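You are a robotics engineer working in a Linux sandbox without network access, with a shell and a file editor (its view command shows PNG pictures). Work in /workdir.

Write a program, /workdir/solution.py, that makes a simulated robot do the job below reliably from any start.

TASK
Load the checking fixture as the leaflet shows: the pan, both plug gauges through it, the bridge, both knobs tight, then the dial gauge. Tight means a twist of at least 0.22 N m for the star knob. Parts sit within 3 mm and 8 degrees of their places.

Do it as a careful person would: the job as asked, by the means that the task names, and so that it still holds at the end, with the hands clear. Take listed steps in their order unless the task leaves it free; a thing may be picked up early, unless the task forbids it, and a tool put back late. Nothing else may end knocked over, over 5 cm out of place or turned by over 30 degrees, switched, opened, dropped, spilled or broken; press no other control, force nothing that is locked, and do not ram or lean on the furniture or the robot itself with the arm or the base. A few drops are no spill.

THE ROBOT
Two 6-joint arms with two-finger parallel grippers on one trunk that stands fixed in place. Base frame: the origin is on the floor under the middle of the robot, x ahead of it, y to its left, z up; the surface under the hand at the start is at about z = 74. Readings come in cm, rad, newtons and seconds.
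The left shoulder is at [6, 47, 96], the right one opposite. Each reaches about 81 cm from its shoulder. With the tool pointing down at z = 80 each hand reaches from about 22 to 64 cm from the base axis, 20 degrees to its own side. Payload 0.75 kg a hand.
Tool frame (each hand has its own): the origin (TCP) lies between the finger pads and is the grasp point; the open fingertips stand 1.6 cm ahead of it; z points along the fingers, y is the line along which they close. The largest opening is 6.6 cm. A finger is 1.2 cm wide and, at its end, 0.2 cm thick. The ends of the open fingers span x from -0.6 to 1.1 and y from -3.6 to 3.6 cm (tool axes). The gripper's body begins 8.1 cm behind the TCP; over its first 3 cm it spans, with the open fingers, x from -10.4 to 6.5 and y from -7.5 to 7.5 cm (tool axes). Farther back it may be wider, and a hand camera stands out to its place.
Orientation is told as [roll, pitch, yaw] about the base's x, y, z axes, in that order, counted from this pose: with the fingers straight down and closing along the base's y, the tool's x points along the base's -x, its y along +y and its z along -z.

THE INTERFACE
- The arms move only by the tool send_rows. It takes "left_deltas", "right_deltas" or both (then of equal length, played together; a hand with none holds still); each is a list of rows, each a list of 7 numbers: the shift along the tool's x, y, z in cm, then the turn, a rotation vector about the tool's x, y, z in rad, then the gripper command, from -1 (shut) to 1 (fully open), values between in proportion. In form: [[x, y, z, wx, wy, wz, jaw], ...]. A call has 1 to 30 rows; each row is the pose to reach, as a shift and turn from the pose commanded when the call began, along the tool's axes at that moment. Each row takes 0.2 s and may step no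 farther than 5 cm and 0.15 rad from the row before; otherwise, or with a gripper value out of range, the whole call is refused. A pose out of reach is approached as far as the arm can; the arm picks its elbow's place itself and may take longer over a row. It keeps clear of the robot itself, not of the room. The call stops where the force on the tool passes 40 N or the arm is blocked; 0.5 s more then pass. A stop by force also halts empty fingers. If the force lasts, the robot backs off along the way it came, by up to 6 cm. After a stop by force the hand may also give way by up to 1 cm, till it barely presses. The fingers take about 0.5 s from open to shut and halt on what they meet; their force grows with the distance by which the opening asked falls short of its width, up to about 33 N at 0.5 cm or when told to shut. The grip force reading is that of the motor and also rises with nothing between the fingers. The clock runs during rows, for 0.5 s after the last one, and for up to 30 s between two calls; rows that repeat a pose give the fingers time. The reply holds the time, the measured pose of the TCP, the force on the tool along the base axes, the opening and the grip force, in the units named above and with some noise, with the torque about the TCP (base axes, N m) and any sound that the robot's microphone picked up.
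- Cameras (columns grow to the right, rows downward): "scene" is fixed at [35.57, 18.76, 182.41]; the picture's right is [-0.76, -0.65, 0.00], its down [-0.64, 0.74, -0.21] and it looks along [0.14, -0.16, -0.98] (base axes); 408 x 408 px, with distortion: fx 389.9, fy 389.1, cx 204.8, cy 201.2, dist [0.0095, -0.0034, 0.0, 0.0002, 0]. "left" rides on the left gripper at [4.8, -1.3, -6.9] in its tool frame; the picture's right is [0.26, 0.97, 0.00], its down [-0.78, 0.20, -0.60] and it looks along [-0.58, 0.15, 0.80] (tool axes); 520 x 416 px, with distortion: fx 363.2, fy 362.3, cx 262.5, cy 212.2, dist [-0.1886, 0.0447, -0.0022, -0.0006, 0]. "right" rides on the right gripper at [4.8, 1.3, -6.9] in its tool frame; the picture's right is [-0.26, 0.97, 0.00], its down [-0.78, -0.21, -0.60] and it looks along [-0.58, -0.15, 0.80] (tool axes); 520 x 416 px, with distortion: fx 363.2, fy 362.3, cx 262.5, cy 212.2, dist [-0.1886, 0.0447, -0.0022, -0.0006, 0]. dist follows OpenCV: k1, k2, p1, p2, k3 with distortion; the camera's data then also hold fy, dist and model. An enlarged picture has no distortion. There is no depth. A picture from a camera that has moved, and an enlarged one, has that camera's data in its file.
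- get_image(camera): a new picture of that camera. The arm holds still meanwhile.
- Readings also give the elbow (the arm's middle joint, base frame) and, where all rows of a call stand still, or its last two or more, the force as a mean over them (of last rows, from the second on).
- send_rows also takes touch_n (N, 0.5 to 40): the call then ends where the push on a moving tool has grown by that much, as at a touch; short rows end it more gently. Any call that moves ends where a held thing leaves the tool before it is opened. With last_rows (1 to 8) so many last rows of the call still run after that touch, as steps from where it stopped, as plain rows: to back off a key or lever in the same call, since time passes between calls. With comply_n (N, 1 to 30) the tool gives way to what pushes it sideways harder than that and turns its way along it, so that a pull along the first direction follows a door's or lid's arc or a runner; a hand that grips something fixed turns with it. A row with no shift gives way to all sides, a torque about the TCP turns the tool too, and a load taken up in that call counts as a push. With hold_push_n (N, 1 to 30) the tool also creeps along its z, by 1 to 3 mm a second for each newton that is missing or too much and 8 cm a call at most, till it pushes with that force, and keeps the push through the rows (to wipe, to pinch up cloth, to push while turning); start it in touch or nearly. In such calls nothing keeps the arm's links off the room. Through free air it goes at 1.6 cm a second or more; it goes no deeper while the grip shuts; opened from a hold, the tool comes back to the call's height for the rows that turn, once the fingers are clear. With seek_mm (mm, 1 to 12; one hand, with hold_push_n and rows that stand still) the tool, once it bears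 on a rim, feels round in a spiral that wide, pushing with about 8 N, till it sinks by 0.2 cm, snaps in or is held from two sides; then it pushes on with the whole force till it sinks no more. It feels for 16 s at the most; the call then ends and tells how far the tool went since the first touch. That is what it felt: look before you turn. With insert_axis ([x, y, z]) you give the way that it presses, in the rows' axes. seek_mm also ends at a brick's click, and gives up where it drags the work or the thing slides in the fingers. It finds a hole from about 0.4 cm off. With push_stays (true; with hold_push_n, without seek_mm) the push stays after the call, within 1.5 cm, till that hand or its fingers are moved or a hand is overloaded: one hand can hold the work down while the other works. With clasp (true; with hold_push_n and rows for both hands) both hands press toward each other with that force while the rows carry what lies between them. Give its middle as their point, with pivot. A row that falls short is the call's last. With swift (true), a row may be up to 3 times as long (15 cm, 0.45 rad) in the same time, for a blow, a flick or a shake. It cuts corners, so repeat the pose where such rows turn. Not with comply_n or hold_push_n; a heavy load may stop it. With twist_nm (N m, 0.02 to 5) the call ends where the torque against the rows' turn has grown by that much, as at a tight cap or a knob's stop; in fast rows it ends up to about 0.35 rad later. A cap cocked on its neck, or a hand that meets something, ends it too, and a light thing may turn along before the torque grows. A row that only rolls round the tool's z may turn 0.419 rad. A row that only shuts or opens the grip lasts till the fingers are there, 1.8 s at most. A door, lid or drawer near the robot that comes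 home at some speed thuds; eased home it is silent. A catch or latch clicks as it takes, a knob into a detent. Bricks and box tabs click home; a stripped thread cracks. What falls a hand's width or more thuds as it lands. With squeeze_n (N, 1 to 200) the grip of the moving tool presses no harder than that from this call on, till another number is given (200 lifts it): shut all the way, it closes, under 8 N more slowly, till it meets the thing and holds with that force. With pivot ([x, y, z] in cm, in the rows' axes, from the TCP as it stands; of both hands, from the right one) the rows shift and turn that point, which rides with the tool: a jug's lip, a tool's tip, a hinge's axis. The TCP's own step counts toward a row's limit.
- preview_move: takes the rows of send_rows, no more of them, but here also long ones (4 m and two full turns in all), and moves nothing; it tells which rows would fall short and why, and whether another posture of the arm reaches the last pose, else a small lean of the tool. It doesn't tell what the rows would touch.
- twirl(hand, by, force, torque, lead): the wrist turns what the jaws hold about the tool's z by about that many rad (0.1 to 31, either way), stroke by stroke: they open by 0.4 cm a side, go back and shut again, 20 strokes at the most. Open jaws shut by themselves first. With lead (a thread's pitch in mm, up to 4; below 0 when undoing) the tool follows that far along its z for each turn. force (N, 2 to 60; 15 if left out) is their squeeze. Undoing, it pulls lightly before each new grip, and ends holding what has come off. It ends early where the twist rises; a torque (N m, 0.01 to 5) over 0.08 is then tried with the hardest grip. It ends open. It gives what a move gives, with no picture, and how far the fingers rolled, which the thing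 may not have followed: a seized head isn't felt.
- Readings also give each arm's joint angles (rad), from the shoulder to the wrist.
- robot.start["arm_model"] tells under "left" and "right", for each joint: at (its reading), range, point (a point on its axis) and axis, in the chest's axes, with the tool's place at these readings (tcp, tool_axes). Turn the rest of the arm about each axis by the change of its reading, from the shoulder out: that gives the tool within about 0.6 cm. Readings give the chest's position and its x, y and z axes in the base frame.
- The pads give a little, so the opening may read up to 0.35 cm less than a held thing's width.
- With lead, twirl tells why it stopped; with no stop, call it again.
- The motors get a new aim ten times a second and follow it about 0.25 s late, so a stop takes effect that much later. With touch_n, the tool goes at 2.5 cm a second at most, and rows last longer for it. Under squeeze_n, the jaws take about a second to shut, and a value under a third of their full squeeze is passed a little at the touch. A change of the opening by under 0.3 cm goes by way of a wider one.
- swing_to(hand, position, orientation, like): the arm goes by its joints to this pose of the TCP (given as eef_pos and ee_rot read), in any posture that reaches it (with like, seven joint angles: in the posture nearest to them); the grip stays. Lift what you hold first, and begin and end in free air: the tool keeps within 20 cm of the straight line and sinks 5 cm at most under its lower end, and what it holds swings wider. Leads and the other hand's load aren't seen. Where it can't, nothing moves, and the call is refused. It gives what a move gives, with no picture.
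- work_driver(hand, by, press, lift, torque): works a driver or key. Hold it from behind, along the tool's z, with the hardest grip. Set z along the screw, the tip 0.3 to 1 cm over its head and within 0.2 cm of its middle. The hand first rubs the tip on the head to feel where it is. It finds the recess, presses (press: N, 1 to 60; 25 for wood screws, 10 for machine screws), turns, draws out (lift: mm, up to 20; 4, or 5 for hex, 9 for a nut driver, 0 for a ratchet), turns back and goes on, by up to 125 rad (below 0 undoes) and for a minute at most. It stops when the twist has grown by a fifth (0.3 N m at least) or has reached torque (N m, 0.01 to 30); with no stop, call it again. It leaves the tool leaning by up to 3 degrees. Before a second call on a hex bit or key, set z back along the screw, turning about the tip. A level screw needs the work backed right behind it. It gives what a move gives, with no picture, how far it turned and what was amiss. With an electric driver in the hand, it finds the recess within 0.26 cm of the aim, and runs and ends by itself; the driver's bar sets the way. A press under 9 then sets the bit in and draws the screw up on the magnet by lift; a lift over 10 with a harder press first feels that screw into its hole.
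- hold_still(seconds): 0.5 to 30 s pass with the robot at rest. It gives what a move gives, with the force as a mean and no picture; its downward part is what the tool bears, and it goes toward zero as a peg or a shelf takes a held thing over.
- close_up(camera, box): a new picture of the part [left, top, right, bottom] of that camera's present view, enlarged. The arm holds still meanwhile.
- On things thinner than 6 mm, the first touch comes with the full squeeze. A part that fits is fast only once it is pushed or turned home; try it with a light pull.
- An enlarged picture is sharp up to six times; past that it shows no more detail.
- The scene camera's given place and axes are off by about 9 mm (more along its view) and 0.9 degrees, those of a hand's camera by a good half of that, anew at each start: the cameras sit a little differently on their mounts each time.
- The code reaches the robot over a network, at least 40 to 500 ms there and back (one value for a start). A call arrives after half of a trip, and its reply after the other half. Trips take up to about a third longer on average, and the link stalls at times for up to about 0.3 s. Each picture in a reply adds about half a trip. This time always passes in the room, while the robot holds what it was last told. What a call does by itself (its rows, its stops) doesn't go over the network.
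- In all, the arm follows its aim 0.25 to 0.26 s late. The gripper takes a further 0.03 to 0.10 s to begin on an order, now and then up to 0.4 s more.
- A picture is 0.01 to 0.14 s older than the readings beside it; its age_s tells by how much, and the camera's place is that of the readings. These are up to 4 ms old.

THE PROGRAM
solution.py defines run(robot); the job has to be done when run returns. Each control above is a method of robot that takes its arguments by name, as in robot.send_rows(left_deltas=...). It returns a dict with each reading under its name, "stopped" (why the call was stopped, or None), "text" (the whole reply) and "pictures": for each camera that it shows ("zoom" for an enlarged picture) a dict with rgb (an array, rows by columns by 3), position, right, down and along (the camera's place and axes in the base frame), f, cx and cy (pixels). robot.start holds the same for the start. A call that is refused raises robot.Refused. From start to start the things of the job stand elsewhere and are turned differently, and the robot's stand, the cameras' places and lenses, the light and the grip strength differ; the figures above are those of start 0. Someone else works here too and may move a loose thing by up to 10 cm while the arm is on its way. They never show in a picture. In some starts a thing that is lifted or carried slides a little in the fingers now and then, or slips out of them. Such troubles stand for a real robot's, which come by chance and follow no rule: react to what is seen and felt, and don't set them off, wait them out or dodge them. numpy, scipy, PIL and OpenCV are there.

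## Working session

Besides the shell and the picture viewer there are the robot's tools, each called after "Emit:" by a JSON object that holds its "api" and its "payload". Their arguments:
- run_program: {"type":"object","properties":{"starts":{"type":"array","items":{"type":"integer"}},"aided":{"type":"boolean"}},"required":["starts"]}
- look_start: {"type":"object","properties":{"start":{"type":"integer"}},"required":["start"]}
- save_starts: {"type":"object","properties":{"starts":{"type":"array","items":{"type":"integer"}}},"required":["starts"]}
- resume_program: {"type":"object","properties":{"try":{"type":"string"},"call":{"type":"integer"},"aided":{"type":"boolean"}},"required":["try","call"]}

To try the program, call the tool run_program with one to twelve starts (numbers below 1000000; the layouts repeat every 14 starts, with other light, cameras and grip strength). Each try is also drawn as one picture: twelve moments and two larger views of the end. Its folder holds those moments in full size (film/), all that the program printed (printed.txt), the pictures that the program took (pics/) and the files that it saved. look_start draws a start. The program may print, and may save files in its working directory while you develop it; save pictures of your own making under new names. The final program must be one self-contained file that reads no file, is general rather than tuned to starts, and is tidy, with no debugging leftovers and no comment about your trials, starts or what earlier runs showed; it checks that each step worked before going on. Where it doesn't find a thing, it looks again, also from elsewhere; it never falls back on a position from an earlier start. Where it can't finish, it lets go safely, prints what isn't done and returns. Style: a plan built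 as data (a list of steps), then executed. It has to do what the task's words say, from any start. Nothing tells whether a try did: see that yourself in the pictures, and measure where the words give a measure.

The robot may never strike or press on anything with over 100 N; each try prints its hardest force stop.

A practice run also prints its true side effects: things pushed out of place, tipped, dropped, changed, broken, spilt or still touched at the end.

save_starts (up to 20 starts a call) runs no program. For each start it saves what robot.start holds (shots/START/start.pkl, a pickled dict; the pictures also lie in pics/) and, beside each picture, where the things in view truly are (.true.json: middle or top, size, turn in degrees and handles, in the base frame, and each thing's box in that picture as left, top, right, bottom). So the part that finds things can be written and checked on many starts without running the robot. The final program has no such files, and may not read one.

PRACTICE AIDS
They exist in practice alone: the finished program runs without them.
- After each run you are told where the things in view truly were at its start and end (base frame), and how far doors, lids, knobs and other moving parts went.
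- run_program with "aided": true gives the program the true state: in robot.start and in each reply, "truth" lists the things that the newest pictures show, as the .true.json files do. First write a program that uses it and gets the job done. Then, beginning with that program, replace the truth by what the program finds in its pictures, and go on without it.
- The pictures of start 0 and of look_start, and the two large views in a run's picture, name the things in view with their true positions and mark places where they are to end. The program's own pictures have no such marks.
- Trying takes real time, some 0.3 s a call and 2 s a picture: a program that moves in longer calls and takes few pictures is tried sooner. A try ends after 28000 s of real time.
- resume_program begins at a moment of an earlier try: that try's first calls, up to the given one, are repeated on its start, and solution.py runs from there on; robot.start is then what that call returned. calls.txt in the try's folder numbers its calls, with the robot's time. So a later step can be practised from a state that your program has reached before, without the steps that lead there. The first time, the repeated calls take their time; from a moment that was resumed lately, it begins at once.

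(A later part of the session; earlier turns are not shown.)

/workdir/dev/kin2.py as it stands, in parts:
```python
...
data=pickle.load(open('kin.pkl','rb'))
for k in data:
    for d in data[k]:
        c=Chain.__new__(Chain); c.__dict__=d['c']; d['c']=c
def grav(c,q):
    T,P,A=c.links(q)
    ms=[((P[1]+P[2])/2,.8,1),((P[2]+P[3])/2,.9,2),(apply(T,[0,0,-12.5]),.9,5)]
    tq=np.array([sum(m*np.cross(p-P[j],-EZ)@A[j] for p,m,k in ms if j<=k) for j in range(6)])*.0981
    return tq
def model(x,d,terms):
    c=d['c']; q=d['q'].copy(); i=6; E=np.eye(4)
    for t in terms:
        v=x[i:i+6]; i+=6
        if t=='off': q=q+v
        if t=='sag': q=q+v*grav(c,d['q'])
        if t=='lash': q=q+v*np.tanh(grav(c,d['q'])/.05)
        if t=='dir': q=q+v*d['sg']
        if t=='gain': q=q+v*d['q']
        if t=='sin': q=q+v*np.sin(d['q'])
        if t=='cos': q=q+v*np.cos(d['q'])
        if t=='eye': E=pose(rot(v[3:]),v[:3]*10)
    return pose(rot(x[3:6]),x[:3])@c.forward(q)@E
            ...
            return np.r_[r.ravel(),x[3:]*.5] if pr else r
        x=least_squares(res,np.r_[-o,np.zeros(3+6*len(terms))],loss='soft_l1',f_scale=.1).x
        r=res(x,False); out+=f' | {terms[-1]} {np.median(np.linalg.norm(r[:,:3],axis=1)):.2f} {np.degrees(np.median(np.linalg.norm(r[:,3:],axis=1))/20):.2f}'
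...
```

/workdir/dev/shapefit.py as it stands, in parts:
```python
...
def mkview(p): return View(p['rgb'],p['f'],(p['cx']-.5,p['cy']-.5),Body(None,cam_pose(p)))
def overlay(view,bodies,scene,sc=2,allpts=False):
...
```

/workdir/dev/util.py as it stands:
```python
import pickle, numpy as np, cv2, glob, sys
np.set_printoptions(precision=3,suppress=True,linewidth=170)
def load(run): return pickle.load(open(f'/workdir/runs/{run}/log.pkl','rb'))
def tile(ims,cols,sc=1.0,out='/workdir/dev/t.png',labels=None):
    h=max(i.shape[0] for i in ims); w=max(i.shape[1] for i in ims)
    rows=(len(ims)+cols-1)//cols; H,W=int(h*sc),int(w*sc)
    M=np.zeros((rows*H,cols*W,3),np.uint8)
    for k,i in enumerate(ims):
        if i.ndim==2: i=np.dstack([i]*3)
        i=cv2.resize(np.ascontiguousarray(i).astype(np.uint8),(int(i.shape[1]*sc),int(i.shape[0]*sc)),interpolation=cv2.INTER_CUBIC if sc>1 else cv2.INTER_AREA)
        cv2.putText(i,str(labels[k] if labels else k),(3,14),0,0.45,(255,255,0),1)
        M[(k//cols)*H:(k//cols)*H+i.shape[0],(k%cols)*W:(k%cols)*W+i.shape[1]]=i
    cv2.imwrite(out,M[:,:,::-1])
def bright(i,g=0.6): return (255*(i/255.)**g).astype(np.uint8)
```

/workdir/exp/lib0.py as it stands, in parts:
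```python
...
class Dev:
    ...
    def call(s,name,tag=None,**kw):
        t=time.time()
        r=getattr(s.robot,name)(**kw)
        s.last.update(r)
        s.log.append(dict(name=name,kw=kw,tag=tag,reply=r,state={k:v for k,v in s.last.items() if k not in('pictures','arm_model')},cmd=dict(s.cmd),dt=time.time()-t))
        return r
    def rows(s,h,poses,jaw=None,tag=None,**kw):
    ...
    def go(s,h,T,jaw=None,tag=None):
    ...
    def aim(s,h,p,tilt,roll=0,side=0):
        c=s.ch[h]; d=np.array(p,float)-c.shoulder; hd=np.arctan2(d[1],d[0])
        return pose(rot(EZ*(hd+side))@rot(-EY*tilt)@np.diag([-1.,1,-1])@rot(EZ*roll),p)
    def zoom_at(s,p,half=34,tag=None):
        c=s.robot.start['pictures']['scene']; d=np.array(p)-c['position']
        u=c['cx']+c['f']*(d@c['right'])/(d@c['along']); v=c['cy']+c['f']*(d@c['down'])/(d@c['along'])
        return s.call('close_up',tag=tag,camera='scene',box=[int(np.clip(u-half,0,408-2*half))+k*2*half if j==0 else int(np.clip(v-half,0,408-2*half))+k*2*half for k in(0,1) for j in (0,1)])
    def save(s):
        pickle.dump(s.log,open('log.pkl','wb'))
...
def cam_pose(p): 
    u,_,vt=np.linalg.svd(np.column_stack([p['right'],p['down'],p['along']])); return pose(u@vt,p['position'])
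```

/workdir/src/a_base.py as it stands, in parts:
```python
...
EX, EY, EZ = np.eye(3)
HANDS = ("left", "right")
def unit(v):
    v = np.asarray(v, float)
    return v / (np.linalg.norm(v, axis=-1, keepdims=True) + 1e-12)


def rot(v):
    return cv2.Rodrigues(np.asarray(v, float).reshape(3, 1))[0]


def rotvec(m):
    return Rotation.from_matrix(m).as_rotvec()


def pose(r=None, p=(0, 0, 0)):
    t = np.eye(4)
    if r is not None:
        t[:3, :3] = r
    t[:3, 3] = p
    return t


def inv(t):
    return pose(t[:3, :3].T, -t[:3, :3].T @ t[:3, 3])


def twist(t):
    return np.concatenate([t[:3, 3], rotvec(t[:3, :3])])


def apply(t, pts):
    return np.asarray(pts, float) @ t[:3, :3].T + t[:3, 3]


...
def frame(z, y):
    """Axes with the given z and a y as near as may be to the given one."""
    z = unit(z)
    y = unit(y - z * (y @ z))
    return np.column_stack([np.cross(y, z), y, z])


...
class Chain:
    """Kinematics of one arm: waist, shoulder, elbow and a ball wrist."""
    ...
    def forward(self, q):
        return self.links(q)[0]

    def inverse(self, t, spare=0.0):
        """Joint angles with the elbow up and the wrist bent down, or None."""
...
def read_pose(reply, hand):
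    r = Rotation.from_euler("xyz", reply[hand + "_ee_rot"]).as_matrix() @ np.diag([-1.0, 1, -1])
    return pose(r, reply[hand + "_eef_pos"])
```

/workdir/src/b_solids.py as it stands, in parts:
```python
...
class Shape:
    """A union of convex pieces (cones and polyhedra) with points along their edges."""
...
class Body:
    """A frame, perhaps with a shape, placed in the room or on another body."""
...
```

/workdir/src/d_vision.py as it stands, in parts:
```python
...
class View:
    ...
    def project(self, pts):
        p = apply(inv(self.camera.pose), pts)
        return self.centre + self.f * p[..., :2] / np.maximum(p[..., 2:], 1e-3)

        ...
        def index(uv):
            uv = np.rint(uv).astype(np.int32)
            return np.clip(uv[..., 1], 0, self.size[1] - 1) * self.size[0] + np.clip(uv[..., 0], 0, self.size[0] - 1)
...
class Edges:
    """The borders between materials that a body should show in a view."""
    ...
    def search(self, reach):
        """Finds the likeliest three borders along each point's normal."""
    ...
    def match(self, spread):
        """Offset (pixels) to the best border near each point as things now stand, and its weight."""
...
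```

```bash
cat /tmp/bash_jobs.1000/9d93122a8659/stdout; kill -- -$(cat /tmp/bash_jobs.1000/9d93122a8659/pid); cd /workdir/dev; cat >> util.py <<'E'
def gn(f,x,it=5,scale=None,nprior=0):
    x=np.array(x,float)
    for _ in range(it):
        r=f(x)
        if _<3: J=np.column_stack([(f(x+1e-5*e)-r)/1e-5 for e in np.eye(len(x))])
        w=np.ones(len(r))
        if scale and _>0: w[:len(r)-nprior]=1/np.sqrt(1+(r[:len(r)-nprior]/scale)**2)
        x=x-np.linalg.solve(J.T@(J*w[:,None]),J.T@(r*w))
    return x
E
sed -i 's/    return Rotation.from_matrix(m).as_rotvec()/    return cv2.Rodrigues(np.ascontiguousarray(m))[0].ravel()/' ../src/a_base.py
python3 - <<'E'
s=open('/workdir/src/a_base.py').read()
s=s.replace('''    return cv2.Rodrigues(np.ascontiguousarray(m))[0].ravel()''','''    v = np.array([m[2, 1] - m[1, 2], m[0, 2] - m[2, 0], m[1, 0] - m[0, 1]]) / 2
    s, c = np.sqrt(v @ v), (m[0, 0] + m[1, 1] + m[2, 2] - 1) / 2
    if c < -0.99:
        return Rotation.from_matrix(m).as_rotvec()
    return v * (np.arctan2(s, c) / s if s > 1e-9 else 1.0)''')
open('/workdir/src/a_base.py','w').write(s)
s=open('kin2.py').read()
s=s.replace("x=least_squares(res,np.r_[-o,np.zeros(3+6*len(terms))],loss='soft_l1',f_scale=.1).x","x=gn(res,np.r_[-o,np.zeros(3+6*len(terms))],8,.1,3+6*len(terms))")
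s=s.replace("grav(c,d['q'])","d['g']").replace("def model(","for k in data:\n    for d in data[k]: d['g']=grav(d['c'],d['q'])\ndef model(")
open('kin2.py','w').write(s)
E
export OMP_NUM_THREADS=1 OPENBLAS_NUM_THREADS=1; time timeout 300 python3 -u kin2.py
```

```text
[ 1.22  0.49  1.47 -0.37  0.64  1.65] [-0.32 -0.41  0.17] [-4.2  2.6  3.5] [-0.14 -0.89 -0.52 -0.6  -1.11 -0.81]
[ 1.28  0.58  1.45 -0.79  1.21  0.23] [-0.68  0.16 -0.97] [-4.9  2.   2.4] [-0.13 -0.75 -0.17 -0.61  0.7   0.76]
[ 1.04  0.41  1.34 -0.25  1.15 -0.35] [-0.47 -0.13 -0.24] [-4.5  1.4  3.4] [-0.27 -1.63  0.33  0.01 -1.73  0.35]
[ 0.54  0.99  0.6   0.36  1.4  -1.83] [0.3 0.3 0.1] [-3.3  1.1  4.4] [-0.2  -0.77 -0.79 -0.33  0.33 -0.51]
[ 0.52  0.67  1.08  0.34  1.04 -1.88] [0.39 0.43 0.02] [-3.7  1.4  4.4] [-0.13 -1.91 -0.85 -0.24 -1.37 -0.43]
[ 1.17  0.72  1.25 -1.03  0.68 -2.78] [-0.14 -0.01 -0.2 ] [-4.2  3.4  2.1] [-0.12 -0.96 -0.03 -0.85 -0.47  1.06]
[ 0.95  0.64  1.34 -0.6   0.59 -2.2 ] [0.14 0.17 0.08] [-4.7  2.4  2.8] [-0.27 -1.5  -0.28  0.49 -1.04 -0.51]
[ 1.03  0.63  1.01 -0.48  1.16 -1.79] [ 0.02  0.07 -0.22] [-4.5  1.9  2.3] [-0.02 -2.12  0.43  0.14  1.24 -0.65]
(5, 'left') [52.3 -5.9 73.8] | eye 0.36 1.48 | off 0.04 0.10 | sag 0.04 0.09 | lash 0.04 0.10 | dir 0.03 0.08 | gain 0.04 0.10 | dir 0.03 0.09
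    base [-0.4 -0.2  0.4] eye [ 0.21 -0.25  0.16] [ 0.2 -0.4 -1.6] off [-0.3  0.7 -0.2  2.4 -2.6  1.6] sag [ 0.   -0.02  0.06  0.45  0.22  0.  ]
[0.75 0.64 0.8  0.31 1.51 1.6 ] [ 1.33 -0.18 -0.29] [-2.8 -2.6 -3. ] [-0.18  0.37  0.94 -0.32  1.06  0.13]
[ 0.73  0.81  0.73 -0.28  1.47 -1.59] [-0.2  -0.18  0.28] [-2.1 -4.2 -2.1] [-0.07 -0.19 -0.08 -0.37 -0.15  0.3 ]
[ 0.78  0.5   1.52 -0.49  0.66 -1.45] [-0.5   0.11  0.  ] [-0.7 -2.8  0.6] [-0.23 -1.75 -0.51 -0.73 -0.85 -0.94]
[ 1.21  0.37  1.55 -1.    1.08 -1.72] [-0.63  0.28  0.63] [ 1.6 -4.   1.3] [-0.36 -1.61 -0.23 -0.44  0.01  0.36]
[ 0.94  0.59  1.47 -0.77  0.64 -2.96] [-0.09  0.35  0.73] [ 0.6 -3.1  1.3] [ 0.07 -0.68 -0.71  0.74 -0.29  0.83]
[ 0.86  0.37  1.47 -0.35  0.82 -2.39] [-0.01 -0.41  0.26] [-0.7 -3.3 -0.3] [-0.04 -1.57  0.08  0.16  0.22 -0.9 ]
[ 1.22  0.45  1.86 -1.48  0.82 -2.62] [-0.88  1.1   0.79] [ 2.1 -2.1  3.4] [-0.38 -0.71 -0.41 -0.81 -0.17  0.8 ]
[ 0.44  0.48  1.62  0.72  0.66 -2.8 ] [-0.61 -0.88 -0.99] [-3.2 -0.5  0.1] [-0.13 -0.5  -0.73 -0.24 -0.46  0.04]
(5, 'right') [52.7 -6.7 73.4] | eye 0.78 1.54 | off 0.04 0.07 | sag 0.03 0.07 | lash 0.03 0.07 | dir 0.03 0.07 | gain 0.03 0.07 | dir 0.03 0.07
    base [-0.4  0.1  0.7] eye [-0.24  0.66 -0.86] [-0.3  0.1  1.8] off [ 0.7 -0.   0.2 -4.6 -0.8  1.8] sag [ 0.   -0.   -0.11 -0.12 -0.13  0.  ]
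(9, 'left') [51.6 -1.1 75.2] | eye 0.26 0.90 | off 0.04 0.08 | sag 0.03 0.08 | lash 0.03 0.08 | dir 0.03 0.08 | gain 0.04 0.08 | dir 0.03 0.08
    base [ 0.2  0.3 -0.2] eye [-0.52 -0.21  1.22] [ 0.4 -0.2 -2.1] off [ 0.2 -0.   0.4 -0.6  2.   2.1] sag [ 0.   -0.02 -0.01  0.04 -0.09  0.  ]
(9, 'right') [51.8 -0.6 74. ] | eye 0.12 0.39 | off 0.03 0.07 | sag 0.03 0.05 | lash 0.03 0.06 | dir 0.03 0.06 | gain 0.03 0.06 | dir 0.03 0.06
    base [ 0.1 -0.1  0. ] eye [ 0.34  0.01 -0.2 ] [0.  0.2 1. ] off [ 0.   0.3  0.3 -0.3  0.7  1. ] sag [ 0.   -0.01 -0.04  0.31  0.18  0.  ]
(1, 'left') [51.8 -1.4 73.4] | eye 0.31 2.17 | off 0.04 0.06 | sag 0.03 0.07 | lash 0.04 0.07 | dir 0.04 0.07 | gain 0.03 0.07 | dir 0.04 0.07
    base [0.  0.7 0.5] eye [-0.1   0.35 -0.43] [0.5 0.3 1.2] off [-0.5 -1.1  0.2  2.9  0.6 -1.2] sag [ 0.    0.03 -0.11 -0.21  0.03  0.  ]
(1, 'right') [51.8 -0.4 73.6] | eye 0.35 0.79 | off 0.03 0.06 | sag 0.03 0.06 | lash 0.03 0.06 | dir 0.03 0.06 | gain 0.03 0.07 | dir 0.03 0.06
    base [-0.1 -0.   0.2] eye [-0.23 -0.39 -0.81] [0.5 0.3 0.9] off [ 0.2 -0.   0.1 -1.3  1.8  0.9] sag [ 0.   -0.01  0.03  0.07 -0.04  0.  ]
(12, 'left') [52.  -2.  73.9] | eye 0.23 1.57 | off 0.03 0.07 | sag 0.03 0.06 | lash 0.03 0.06 | dir 0.03 0.05 | gain 0.03 0.05 | dir 0.03 0.05
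    base [-0.   0.2  0.1] eye [ 0.58 -0.52 -0.27] [0.  0.3 0.1] off [-0.1 -0.1  0.1  1.   2.1 -0.1] sag [ 0.   -0.01  0.    0.   -0.15  0.  ]
(12, 'right') [52.2 -1.3 74.1] | eye 0.35 0.83 | off 0.03 0.04 | sag 0.03 0.05 | lash 0.03 0.04 | dir 0.03 0.04 | gain 0.03 0.05 | dir 0.03 0.04
    base [-0.3  0.1  0.4] eye [-0.13  0.5  -0.13] [-0.1 -0.3  0.1] off [ 0.4  0.   0.2 -2.4  0.2  0.1] sag [ 0.   -0.01 -0.04 -0.07  0.06  0.  ]
real	0m30.302s
user	0m17.909s
sys	0m0.118s
```

```bash
cd /workdir/dev
python3 - <<'E'
from util import *
ims=[]
L=load('005_start1')
for l in L:
    if l.get('tag')=='fingers':
        h=l['kw']['camera']; print(h,l['state'][h+'_gripper_width'],l['state'][h+'_grip_force'],{k:l['reply']['pictures']['zoom'][k] for k in('f','cx','cy')}); ims.append(bright(l['reply']['pictures']['zoom']['rgb'],.5))
tile([ims[i] for i in (0,1,3,4,5,7)],3,1.0)
E
```

```text
left 6.6 0.1 {'f': 303.6, 'cx': 262.1, 'cy': 210.9}
left 4.3 0.0 {'f': 303.6, 'cx': 262.1, 'cy': 210.9}
left 1.99 0.0 {'f': 303.6, 'cx': 262.1, 'cy': 210.9}
left 0.0 25.2 {'f': 303.6, 'cx': 262.1, 'cy': 210.9}
right 6.6 0.0 {'f': 303.6, 'cx': 262.1, 'cy': 210.9}
right 4.3 0.0 {'f': 303.6, 'cx': 262.1, 'cy': 210.9}
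right 1.99 0.0 {'f': 303.6, 'cx': 262.1, 'cy': 210.9}
right 0.0 25.3 {'f': 303.6, 'cx': 262.1, 'cy': 210.9}
```

View /workdir/dev/t.png

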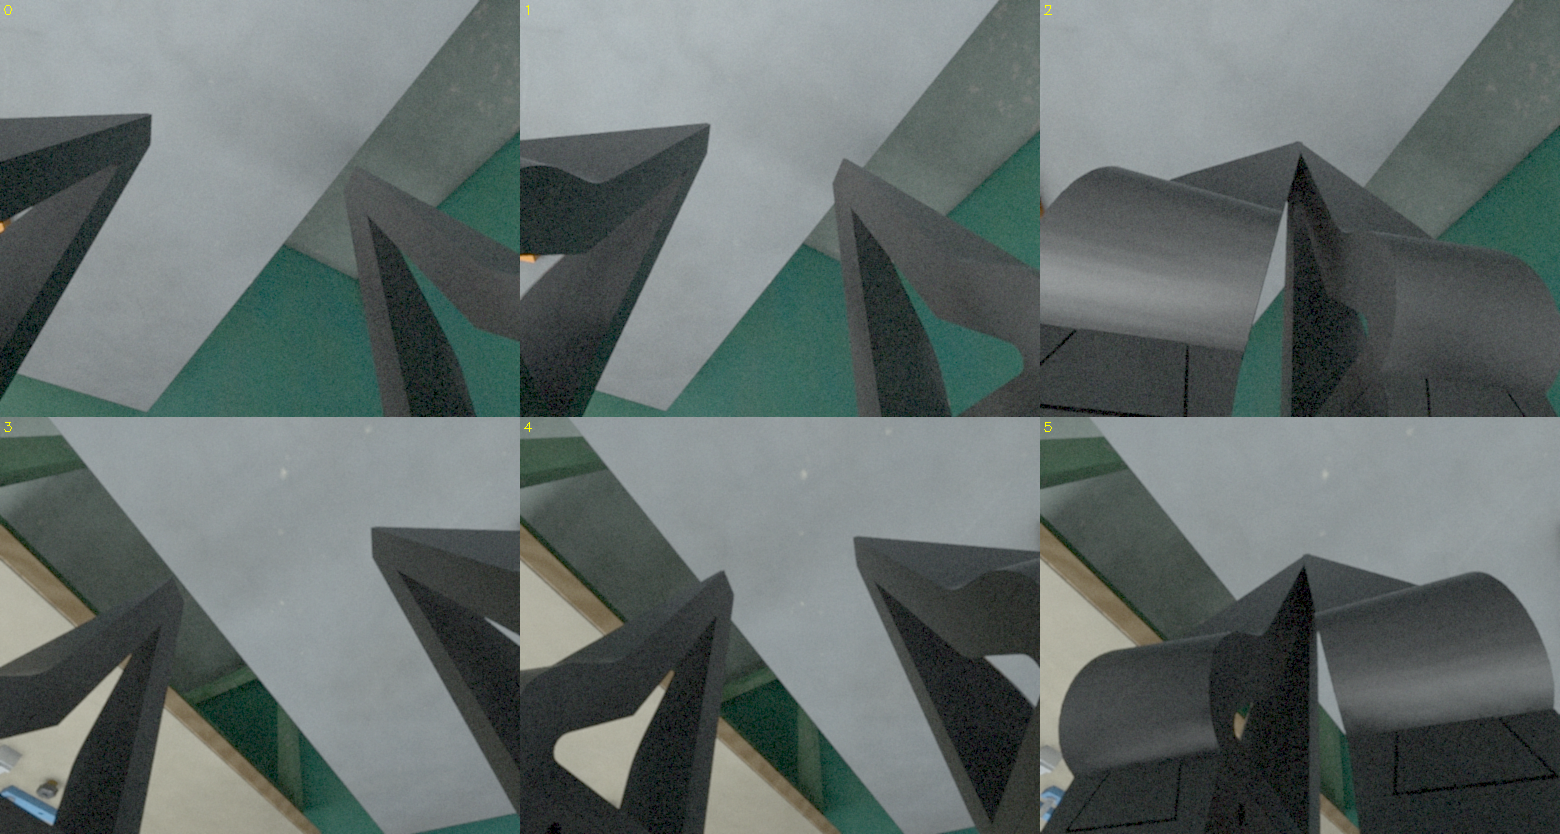

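```bash
cd /workdir && cat > exp/e3.py <<'E'

def run(robot):
    D=Dev(robot); rng=np.random.default_rng(1)
    try:
        D.go('left',D.aim('left',[35,60,100],0))
        h='right'; c=D.ch[h]
        cam=robot.start['pictures']['scene']['position']
        p=np.array([44,0,95.]); v=unit(p-cam)
        for roll,jaw in ((0,1),(np.pi/2,1),(-np.pi/2,-.9),(2.9,-.4),(0,-.9)):
            z=np.array([.3,1,0]); z=unit(z-v*(z@v)); T=pose(frame(z,np.cross(z,v))@rot(EZ*roll),p)
            if c.inverse(T) is None or (np.abs(c.inverse(T))>3.04).any(): T=pose(frame(z,np.cross(z,v))@rot(-EZ*roll),p)
            D.go(h,T,jaw=jaw); D.rows(h,[T]*2)
            M=read_pose(D.last,h)
            D.zoom_at(apply(M,[0,0,-4]),34,tag='grip'); D.zoom_at(apply(M,[-1,0,-13]),80,tag='body')
        T=D.aim(h,[50,-10,90],.2,.5); D.go(h,T,jaw=1); q0=c.inverse(T)
        for k in range(4): D.call('hold_still',tag='creep',seconds=2)
        for a in list(np.arange(1,9)*.25)+list(2-np.arange(1,17)*.25)+list(-2+np.arange(1,9)*.25):
            D.rows(h,[c.forward(q0+np.radians(a)*np.array([.5,1,-1,1,1,1]))],tag='sweep')
        for k in range(6):
            q=q0+rng.normal(0,.08,6); D.go(h,c.forward(q),tag='away'); D.go(h,T,tag='back')
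            A=np.radians([.4,1.5,-1.5,1.5,1.5,1.5])
            D.rows(h,[c.forward(q0+A*s*(1-i/8)) for i,s in enumerate([1,-1]*4) for _ in range(1+k%2)]+[T],tag='dither')
    finally: D.save()
E
cat src/a_base.py exp/lib0.py exp/e3.py > solution.py
```

```text
(no output)
```

Emit:
{"api": "run_program", "payload": {"starts": [1]}}

```text
start 1: the program ran to its end; ended at 119 s after 79 calls; force stops 0; side effects: none; picture: runs/006_start1/film.png
truly, at the start (base frame, cm): cover pan middle [45.4, 20.8, 75.4], turned -18.0 degrees; round plug gauge middle [40.7, 4.5, 76.2], turned -67.0 degrees; square plug gauge middle [55.7, -16.0, 76.2], turned 92.0 degrees; clamp bridge middle [55.2, 34.4, 74.6], turned -162.0 degrees; dial gauge middle [43.9, -18.1, 75.3], turned -105.0 degrees; star knob middle [43.1, -29.1, 75.0], turned 146.0 degrees; star knob middle [52.5, -27.4, 76.6], turned -158.0 degrees
truly, at the end (base frame, cm): cover pan middle [45.4, 20.8, 75.4], turned -18.0 degrees; round plug gauge middle [40.7, 4.5, 76.2], turned -67.0 degrees; square plug gauge middle [55.7, -16.0, 76.2], turned 92.0 degrees; clamp bridge middle [55.2, 34.4, 74.6], turned -162.0 degrees; dial gauge middle [43.9, -18.1, 75.3], turned -105.0 degrees; star knob middle [43.1, -29.1, 75.0], turned 146.0 degrees; star knob middle [52.5, -27.4, 76.6], turned -158.0 degrees; leaflet middle [82.3, -2.9, 87.3], turned -90.0 degrees
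```

```bash
cd /workdir/dev && python3 - <<'E'
from shapefit import *
L=load('006_start1'); st=L[0]['reply']; h='right'; c=Chain(st['arm_model'][h],np.array(st['chest position']))
q0=None
for k,l in enumerate(L):
    if l.get('tag') in('creep','sweep','back','dither'):
        T=read_pose(l['state'],h); q=c.inverse(T); qc=c.inverse(l['cmd'][h])
        if q0 is None: q0=qc
        if l['tag']=='sweep' and k%2: continue
        print(l['tag'][:2],np.degrees(qc-q0)[1].round(2),np.degrees(q-qc).round(2),(T[:3,3]-l['cmd'][h][:3,3]).round(2),l['state']['right_wrist_force'],l['state']['right_wrist_torque'][2])
tile([bright(l['reply']['pictures']['zoom']['rgb'],.6) for t in('grip','body') for l in L if l.get('tag')==t],5,.85)
E
```

```text
cr 0.0 [ 0.08 -0.06 -0.11  0.13  0.66 -0.22] [-0.21 -0.02  0.08] [-4.2, -2.9, 0.0] 0.01
cr 0.0 [ 0.08 -0.04 -0.12  0.11  0.64 -0.1 ] [-0.2  -0.02  0.06] [-4.8, -3.2, 0.4] 0.02
cr 0.0 [ 0.07 -0.01 -0.13  0.11  0.63 -0.11] [-0.19 -0.02  0.04] [-3.9, -2.7, 0.8] 0.02
cr 0.0 [ 0.06  0.03 -0.18  0.11  0.64 -0.12] [-0.17 -0.02  0.03] [-2.6, -2.3, -0.2] 0.02
sw 0.25 [-0.07 -0.27  0.2  -0.11  0.16 -0.28] [-0.01 -0.16  0.14] [2.0, 2.3, 2.2] 0.03
sw 0.75 [-0.22 -0.56  0.7  -0.12  0.23 -0.26] [-0.08 -0.41  0.13] [-10.1, -9.5, -1.5] 0.01
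sw 1.25 [-0.21 -0.22  0.1  -0.26  0.5   0.01] [ 0.05 -0.34  0.14] [-10.1, -8.8, -1.3] 0.02
sw 1.75 [-0.19 -0.18  0.08  0.02  0.35 -0.18] [ 0.02 -0.22  0.11] [-9.4, -9.1, -1.7] 0.04
sw 1.75 [-0.12  0.22 -0.47  0.17  0.57  0.02] [ 0.03 -0.06  0.01] [3.6, 2.8, 2.4] -0.05
sw 1.25 [ 0.06  0.67 -0.69  0.01  0.68  0.23] [-0.05  0.05 -0.31] [4.8, 4.1, 2.6] 0.0
sw 0.75 [ 0.07  1.28 -0.83  0.23  0.87  0.11] [-0.16  0.05 -0.86] [5.0, 6.6, 0.7] -0.02
sw 0.25 [ 0.05  1.66 -0.56  0.27  0.66 -0.04] [-0.22 -0.01 -1.38] [8.9, 8.1, -0.3] 0.0
sw -0.25 [ 0.07  2.19 -0.5   0.06  0.65  0.23] [-0.25 -0.1  -1.94] [9.8, 8.3, -1.4] 0.0
sw -0.75 [ 0.08  2.27 -0.49  0.28  0.68  0.  ] [-0.32 -0.05 -2.04] [12.3, 10.5, -1.3] -0.05
sw -1.25 [ 0.14  2.33 -0.46  0.07  0.62  0.42] [-0.31 -0.04 -2.1 ] [11.7, 9.1, -0.8] -0.01
sw -1.75 [ 0.11  2.48 -0.62  0.32  0.74  0.14] [-0.32  0.   -2.17] [9.9, 7.9, -1.3] -0.02
sw -1.75 [ 0.04  2.03 -0.33 -0.14  0.53  0.21] [-0.19 -0.17 -1.88] [4.8, 4.0, -2.6] 0.01
sw -1.25 [-0.2   1.56 -0.61 -0.14  0.86 -0.3 ] [ 0.01 -0.31 -1.26] [-4.7, -3.7, -3.0] 0.02
sw -0.75 [-0.16  0.93 -0.11 -0.04  0.58 -0.04] [-0.08 -0.29 -0.91] [-3.3, -3.6, -1.5] 0.01
sw -0.25 [-0.08  0.51  0.03 -0.04  0.5   0.03] [-0.12 -0.22 -0.56] [-6.6, -6.4, -2.6] 0.04
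ba 0.0 [ 0.25  1.93  0.86 -0.4   0.31  0.26] [-0.64 -0.38 -2.43] [0.0, 0.8, -3.9] 0.01
di 0.0 [ 0.03  1.68  0.12 -0.04  0.46  0.04] [-0.33 -0.25 -1.78] [4.1, 4.5, -1.1] -0.02
ba 0.0 [-0.31  1.85  1.05  0.07 -0.1   0.04] [-0.33 -0.65 -2.44] [-0.4, -0.8, -3.3] 0.0
di 0.0 [ 0.08  1.14  0.03 -0.2   0.46  0.03] [-0.24 -0.18 -1.19] [-0.5, -0.7, -1.5] 0.01
ba 0.0 [-0.52  1.03  0.44  0.45 -0.15 -0.46] [ 0.04 -0.46 -1.28] [8.8, 7.6, 0.8] 0.01
di 0.0 [ 0.05  1.12 -0.26 -0.01  0.66  0.1 ] [-0.21 -0.12 -1.01] [1.1, 1.6, 0.7] -0.01
ba 0.0 [-0.19  1.01 -0.49 -0.02  1.3   0.4 ] [-0.14 -0.37 -0.81] [-5.8, -5.2, -2.4] 0.0
di 0.0 [ 0.02  1.38  0.28 -0.14  0.06  0.02] [-0.22 -0.22 -1.55] [10.0, 8.0, -0.2] 0.0
ba 0.0 [-0.16 -0.85  0.44  0.04  0.01  0.01] [ 0.01 -0.18  0.59] [0.3, 0.9, 2.9] 0.01
di 0.0 [-0.03  0.26 -0.07 -0.13  0.49  0.  ] [-0.08 -0.16 -0.25] [-0.7, -0.8, -0.3] 0.01
ba 0.0 [ 0.14 -0.69  0.36  0.24  0.02 -0.04] [-0.21  0.1   0.48] [0.0, -1.5, 1.4] 0.01
di 0.0 [ 0.    0.86 -0.92 -0.18  0.85 -0.11] [ 0.05 -0.03 -0.38] [4.3, 3.5, 1.3] 0.02
```

View /workdir/dev/t.png

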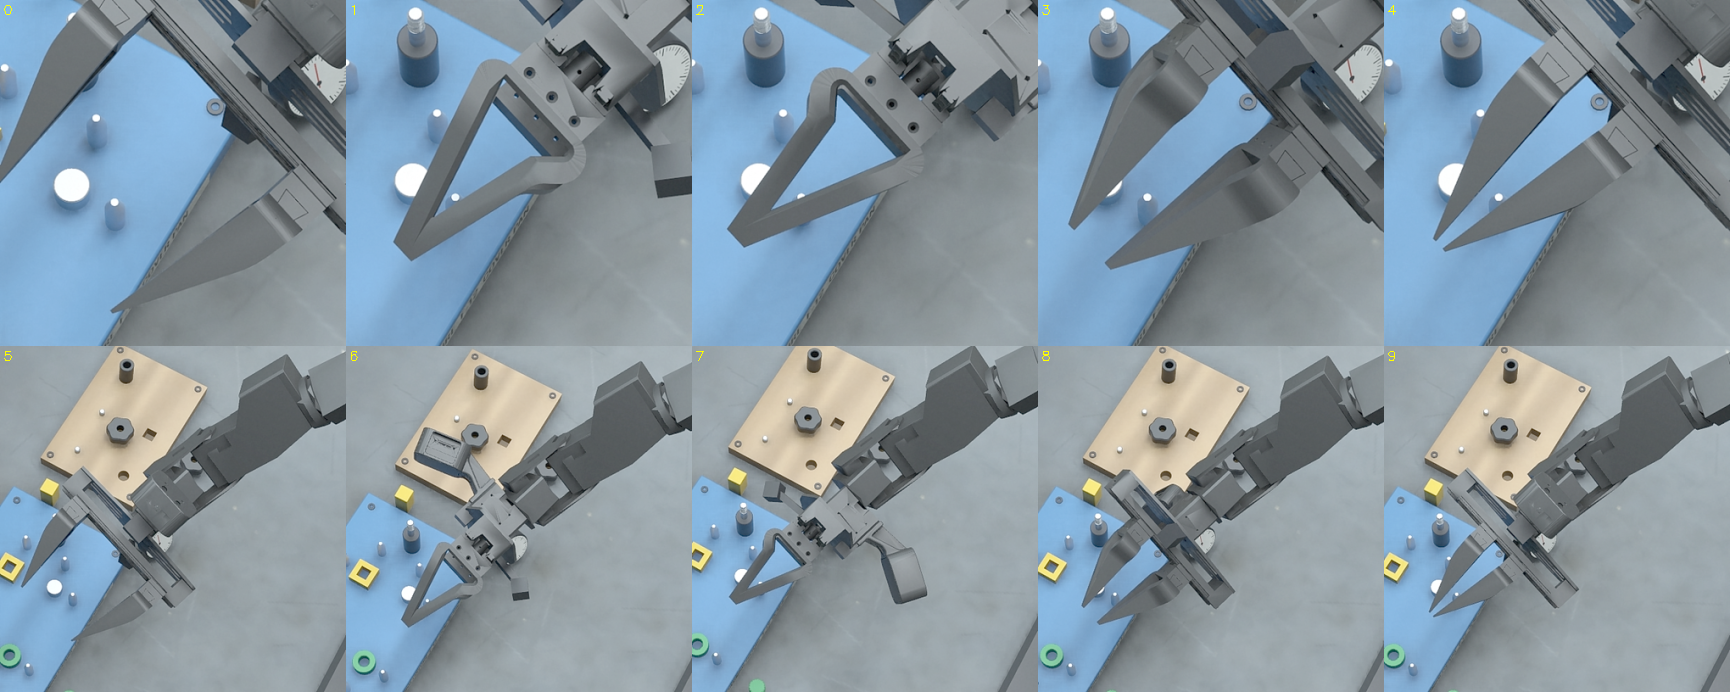

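```bash
cd /workdir/dev && export OMP_NUM_THREADS=1 && cat > grip0.py <<'E'
from kin2 import *
par,poses=pickle.load(open('fix.pkl','rb'))
D=data[1,'right']; terms=['eye','off']
o=np.mean([d['T'][:3,3]-d['Tf'][:3,3] for d in D],0)
pw=np.r_[np.ones(3)*3,np.ones(3)*.5,np.ones(3)*6,[5,5,5,1,1,1]]
def res(x): return np.r_[np.array([twist(inv(d['Tf'])@model(x,d,terms))*[1,1,1,20,20,20] for d in D]).ravel(),x[3:]*pw]
x=gn(res,np.r_[-o,np.zeros(15)],8,.1,15); print(x[6:9]*10,np.degrees(x[9:]))
L5=load('005_start1'); (s,i,sc),F=[p for p in poses if p[0][0]==1][0]
C=inv(F)@cam_pose(L5[i]['reply']['pictures']['zoom']); C[:3,3]/=1.004
L=load('006_start1'); c=D[0]['c']; G=[]
for l in L:
    if l.get('tag') in('grip','body'):
        v=mkview(l['reply']['pictures']['zoom']); v.camera.local=C
        T=pose(rot(x[3:6]),x[:3])@c.forward(c.inverse(read_pose(l['state'],'right'))+x[12:18]); G.append((v,T,l['state']['right_gripper_width']))
def rect(k,ax,lvl,lo,hi,z0,z1,ppc):
    v,T,w=G[k]; a,z=np.meshgrid(np.arange(lo,hi,1/ppc),np.arange(z0,z1,1/ppc))
    P=np.stack([a,0*a+lvl,z] if ax==0 else [0*a+lvl,a,z],-1)
    im=bright(cv2.remap(v.rgb,v.project(apply(T,P)).astype(np.float32),None,cv2.INTER_CUBIC),.6); g=im.copy()
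    st=1 if ppc>40 else 2
    for u in range(lo,hi,st): cv2.line(g,(int((u-lo)*ppc),0),(int((u-lo)*ppc),2000),(255,0,0) if u==0 else (255,255,0),1)
    for u in range(z0,z1,st): cv2.line(g,(0,int((u-z0)*ppc)),(2000,int((u-z0)*ppc)),(255,0,0) if u==0 else (255,255,0),1)
    print(k,w); return cv2.addWeighted(im,.65,g,.35,0)
if __name__=='__main__':
    tile([rect(2,0,3.5*np.sign(apply(inv(G[2][1]),C[:3,3])[1]),-5,5,-9,3,50),rect(4,0,0,-5,5,-9,3,50),rect(8,1,0,-5,5,-9,3,50),rect(5,0,0,-14,11,-26,4,20),rect(9,1,0,-12,13,-26,4,20),rect(3,0,0,-14,11,-26,4,20)],3,1.0)
E
python3 grip0.py
```

```text
[-0.229 -0.383 -0.822] [ 0.481  0.279  0.05   0.123 -0.167  0.181 -1.332  1.801  1.784]
2 6.6
4 0.31
8 0.43
5 0.31
9 0.43
3 6.6
```

View /workdir/dev/t.png

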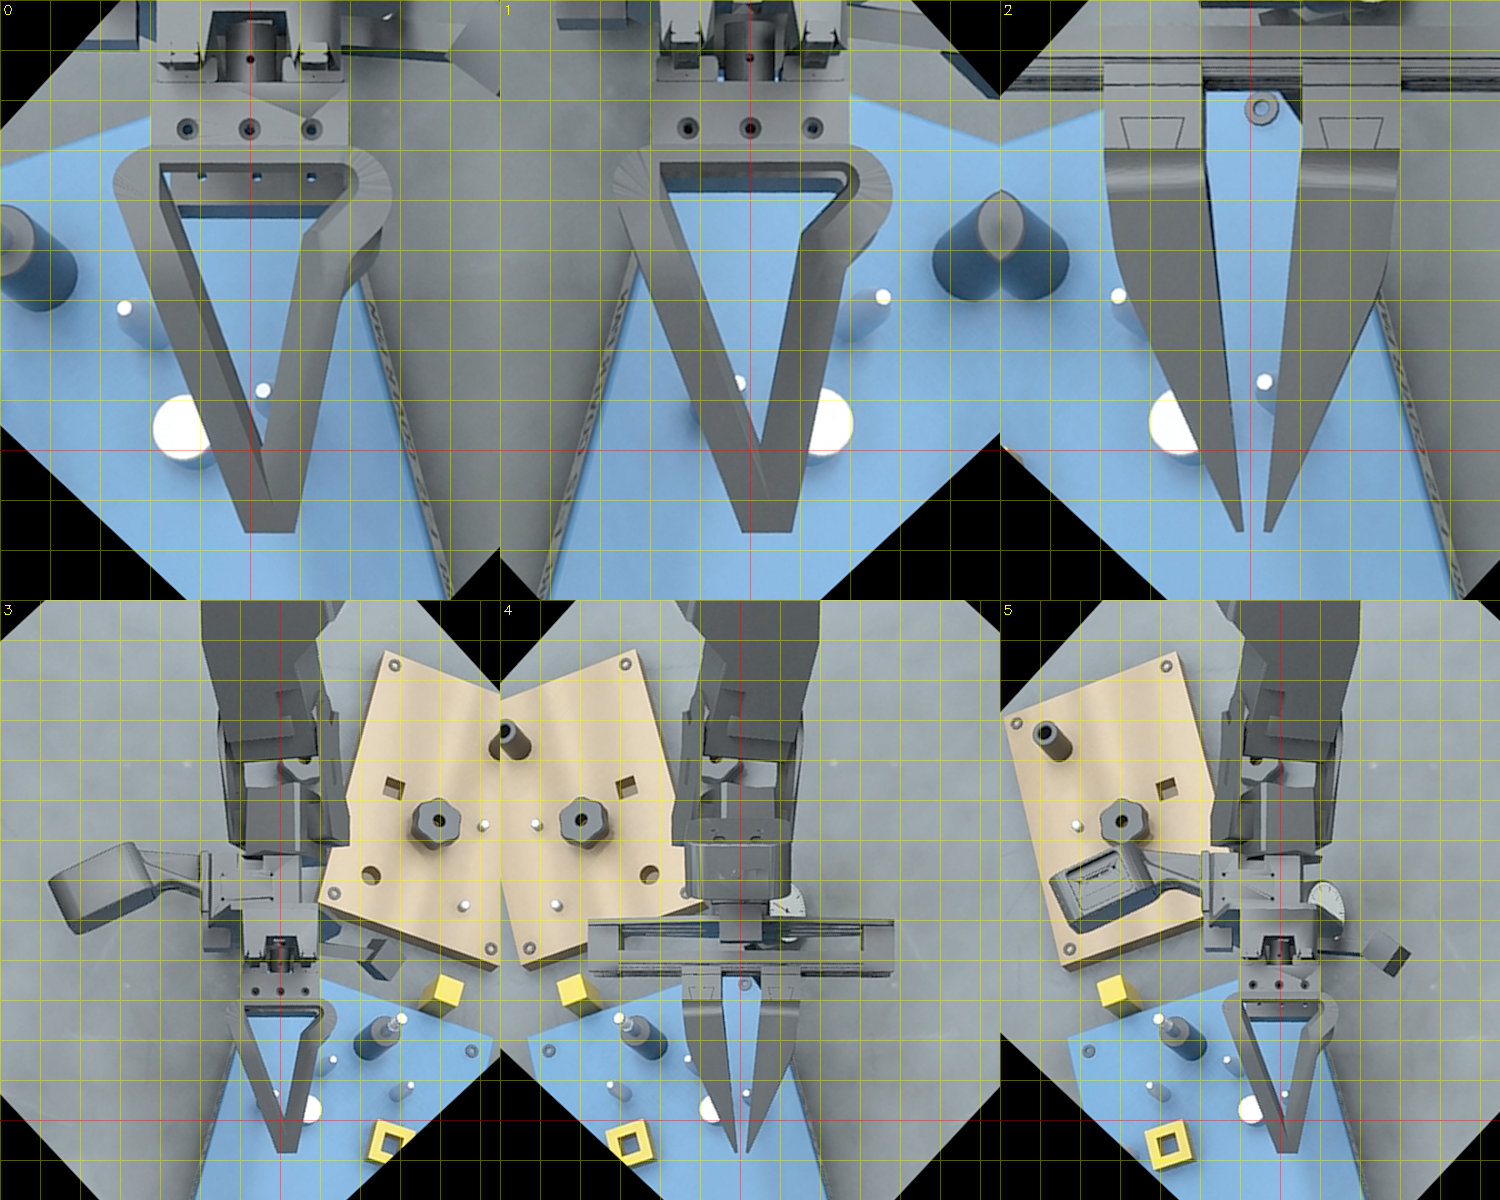

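```bash
cd /workdir/dev && export OMP_NUM_THREADS=1 && cat > calib_all.py <<'E'
from kin2 import *
par,poses=pickle.load(open('fix.pkl','rb'))
out={}
for key,D in data.items():
    terms=['eye','off']; o=np.mean([d['T'][:3,3]-d['Tf'][:3,3] for d in D],0)
    pw=np.r_[np.ones(3)*3,np.ones(3)*.5,np.ones(3)*6,[5,5,5,1,1,1]]
    def res(x): return np.r_[np.array([twist(inv(d['Tf'])@model(x,d,terms))*[1,1,1,20,20,20] for d in D]).ravel(),x[3:]*pw]
    x=gn(res,np.r_[-o,np.zeros(15)],8,.1,15)
    out[key]=dict(base=pose(rot(x[3:6]),x[:3]),eye=pose(rot(x[9:12]),x[6:9]*10),off=x[12:18])
for s in (5,9,1,12):
    L5=load(f'005_start{s}'); (s,i,sc),F=[p for p in poses if p[0][0]==s][0]
    C=inv(F)@cam_pose(L5[i]['reply']['pictures']['zoom']); C[:3,3]/=1.004; out[s,'scene']=C
    V=[]; st=L5[0]['reply']
    for i,l in enumerate(L5):
        if l['name']!='close_up': continue
        h=l['kw']['camera']; p=l['reply']['pictures']['zoom']; T=None; w=None
        if h!='scene':
            k=out[s,h]; c=Chain(st['arm_model'][h],np.array(st['chest position'])); X=inv(read_pose(st,h))@cam_pose(st['pictures'][h])
            T=k['base']@c.forward(c.inverse(cam_pose(p)@inv(X))+k['off']); cam=T@k['eye']@X; w=l['state'][h+'_gripper_width']
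        else: cam=C
        V.append(dict(i=i,tag=l['tag'],h=h,pic=p,cam=cam,tool=T,w=w))
    o=np.mean([out[s,h]['base']@np.r_[6,47*(1 if h=='left' else -1),96,1] for h in HANDS],0)[:3]-[6,0,96]
    print(s,-o)
    pickle.dump((V,o,st['truth']),open(f'views{s}.pkl','wb'))
E
python3 calib_all.py; cat > fit_finger.py <<'E'
from shapefit import *
def finger(g,s,y0):
    m=lambda P: np.array([[x,s*(y+y0),z] for x,y,z in P])
    tip=[(g.x0,g.yi,g.zt),(g.x1,g.yi,g.zt),(g.x0,g.yo,g.zt),(g.x1,g.yo,g.zt)]
    mid=[(g.xa,g.ya,-3.0),(g.xb,g.ya,-3.0),(g.xa,g.yb,-3.0),(g.xb,g.yb,-3.0)]
    lv=lambda xa,xb,ya,yb,z:[(xa,ya,z),(xb,ya,z),(xa,yb,z),(xb,yb,z)]
    l2=lv(-2.15,1.85,g.ya+.05,2.5,-3.7); l3=lv(-2.5,g.xc,.68,2.65,-4.6); l4=lv(-2.7,g.xd,.72,2.72,-5.2); l5=lv(-2.4,2.6,.75,2.75,-6.0)
    return [('finger',m(a+b)) for a,b in((tip,mid),(mid,l2),(l2,l3),(l3,l4),(l4,l5))]
par=dict(x0=-.12,x1=.86,yi=0.,yo=.15,zt=1.63,xa=-1.87,xb=1.72,ya=.52,yb=2.3,xc=2.65,xd=2.85)
views=[]
for s in (5,9,1,12):
    V,o,_=pickle.load(open(f'views{s}.pkl','rb'))
    for h in HANDS:
        vs=[d for d in V if d['h']==h and d['tag']=='fingers'][:3]+[d for d in V if d['h']==h and d['tag']=='kin'][:3]
        cam=Body(None,inv(vs[0]['tool'])@vs[0]['cam']); cam.prior=cam.local.copy()
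        for d in vs:
            v=mkview(d['pic']); v.camera=cam; views.append((v,d['w']))
def bodies(par,w):
    g=type('P',(),par); return [Body(Shape(finger(g,s,0),.15),pose(None,[0,s*w/2,0])) for s in(-1,1)]
names=['x0','x1','yi','yo','zt','ya','yb','xc','xd']; cams=list({id(v.camera):v.camera for v,_ in views}.values())
for it,rc in enumerate((10,8,6,4,3,3)):
    n=len(names); H=np.zeros((n+6*len(cams),)*2); G=np.zeros(len(H)); B0=bodies(par,0); Bd=[bodies({**par,k:par[k]+1e-4},0) for k in names]; sup=[]
    for v,w in views:
        for s,b in zip((-1,1),B0): b.local=pose(None,[0,s*w/2,0])
        for j,b in enumerate(B0):
            e=Edges(v,b,B0); e.search(rc); pts,off,wt=e.match(rc*.5); cam=v.camera.pose; p=apply(inv(cam),pts); sup.append(wt.mean())
            g=np.column_stack([e.normal,-(e.normal*p[:,:2]).sum(1)/p[:,2]]); g=(g*v.f/p[:,2:])@cam[:3,:3].T
            J=np.column_stack([(np.clip((bd[j].shape.points[cKDTree(bd[j].shape.points).query(e.local)[1]]-e.local)/1e-4,-1,1)*g).sum(1) for bd in Bd]+[-g@cam[:3,:3],-np.cross(pts-cam[:3,3],g)@cam[:3,:3]])
            k=cams.index(v.camera); ix=np.r_[0:n,n+6*k:n+6*k+6]; ww=wt**1.5/e.noise**2/9; H[np.ix_(ix,ix)]+=J.T@(J*ww[:,None]); G[ix]+=J.T@(off*ww)
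    S=np.r_[np.ones(n)/.1**2,np.tile(1/np.array([.05]*3+[.002]*3)**2,len(cams))]
    mv=np.r_[np.zeros(n),np.concatenate([twist(inv(c.prior)@c.local) for c in cams])]
    st=np.linalg.solve(H+np.diag(S),G-S*mv)
    for k,d in zip(names,st): par[k]+=d
    for k,c in enumerate(cams): c.local=c.local@pose(rot(st[n+6*k+3:n+6*k+6]),st[n+6*k:n+6*k+3])
print(np.mean(sup),{k:round(float(v),3) for k,v in par.items()}); print(mv[n:].reshape(-1,6)*[1,1,1,57,57,57])
tile([overlay(v,B:=bodies(par,w),B,1) for v,w in views[24:27]+views[30:33]],3,1)
E
python3 fit_finger.py
```

```text
5 [52.607 -6.412 73.977]
9 [51.339 -1.058 73.871]
1 [51.633 -1.085 74.099]
12 [51.572 -1.253 74.02 ]
0.8206357530060181 {'x0': -0.185, 'x1': 0.818, 'yi': 0.002, 'yo': 0.175, 'zt': 1.583, 'xa': -1.87, 'xb': 1.72, 'ya': 0.482, 'yb': 2.23, 'xc': 2.623, 'xd': 2.73}
[[-0.047  0.032  0.037  0.011  0.003  0.062]
 [ 0.072 -0.046  0.036  0.011 -0.044 -0.023]
 [-0.052  0.002 -0.065  0.002  0.014 -0.012]
 [-0.022  0.054  0.087 -0.04   0.003 -0.382]
 [ 0.013  0.005 -0.017 -0.032  0.09  -0.122]
 [-0.046  0.076  0.061 -0.104 -0.124  0.081]
 [ 0.026  0.04   0.076  0.013  0.048  0.077]
 [ 0.017 -0.082  0.023  0.06  -0.106  0.094]]
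```

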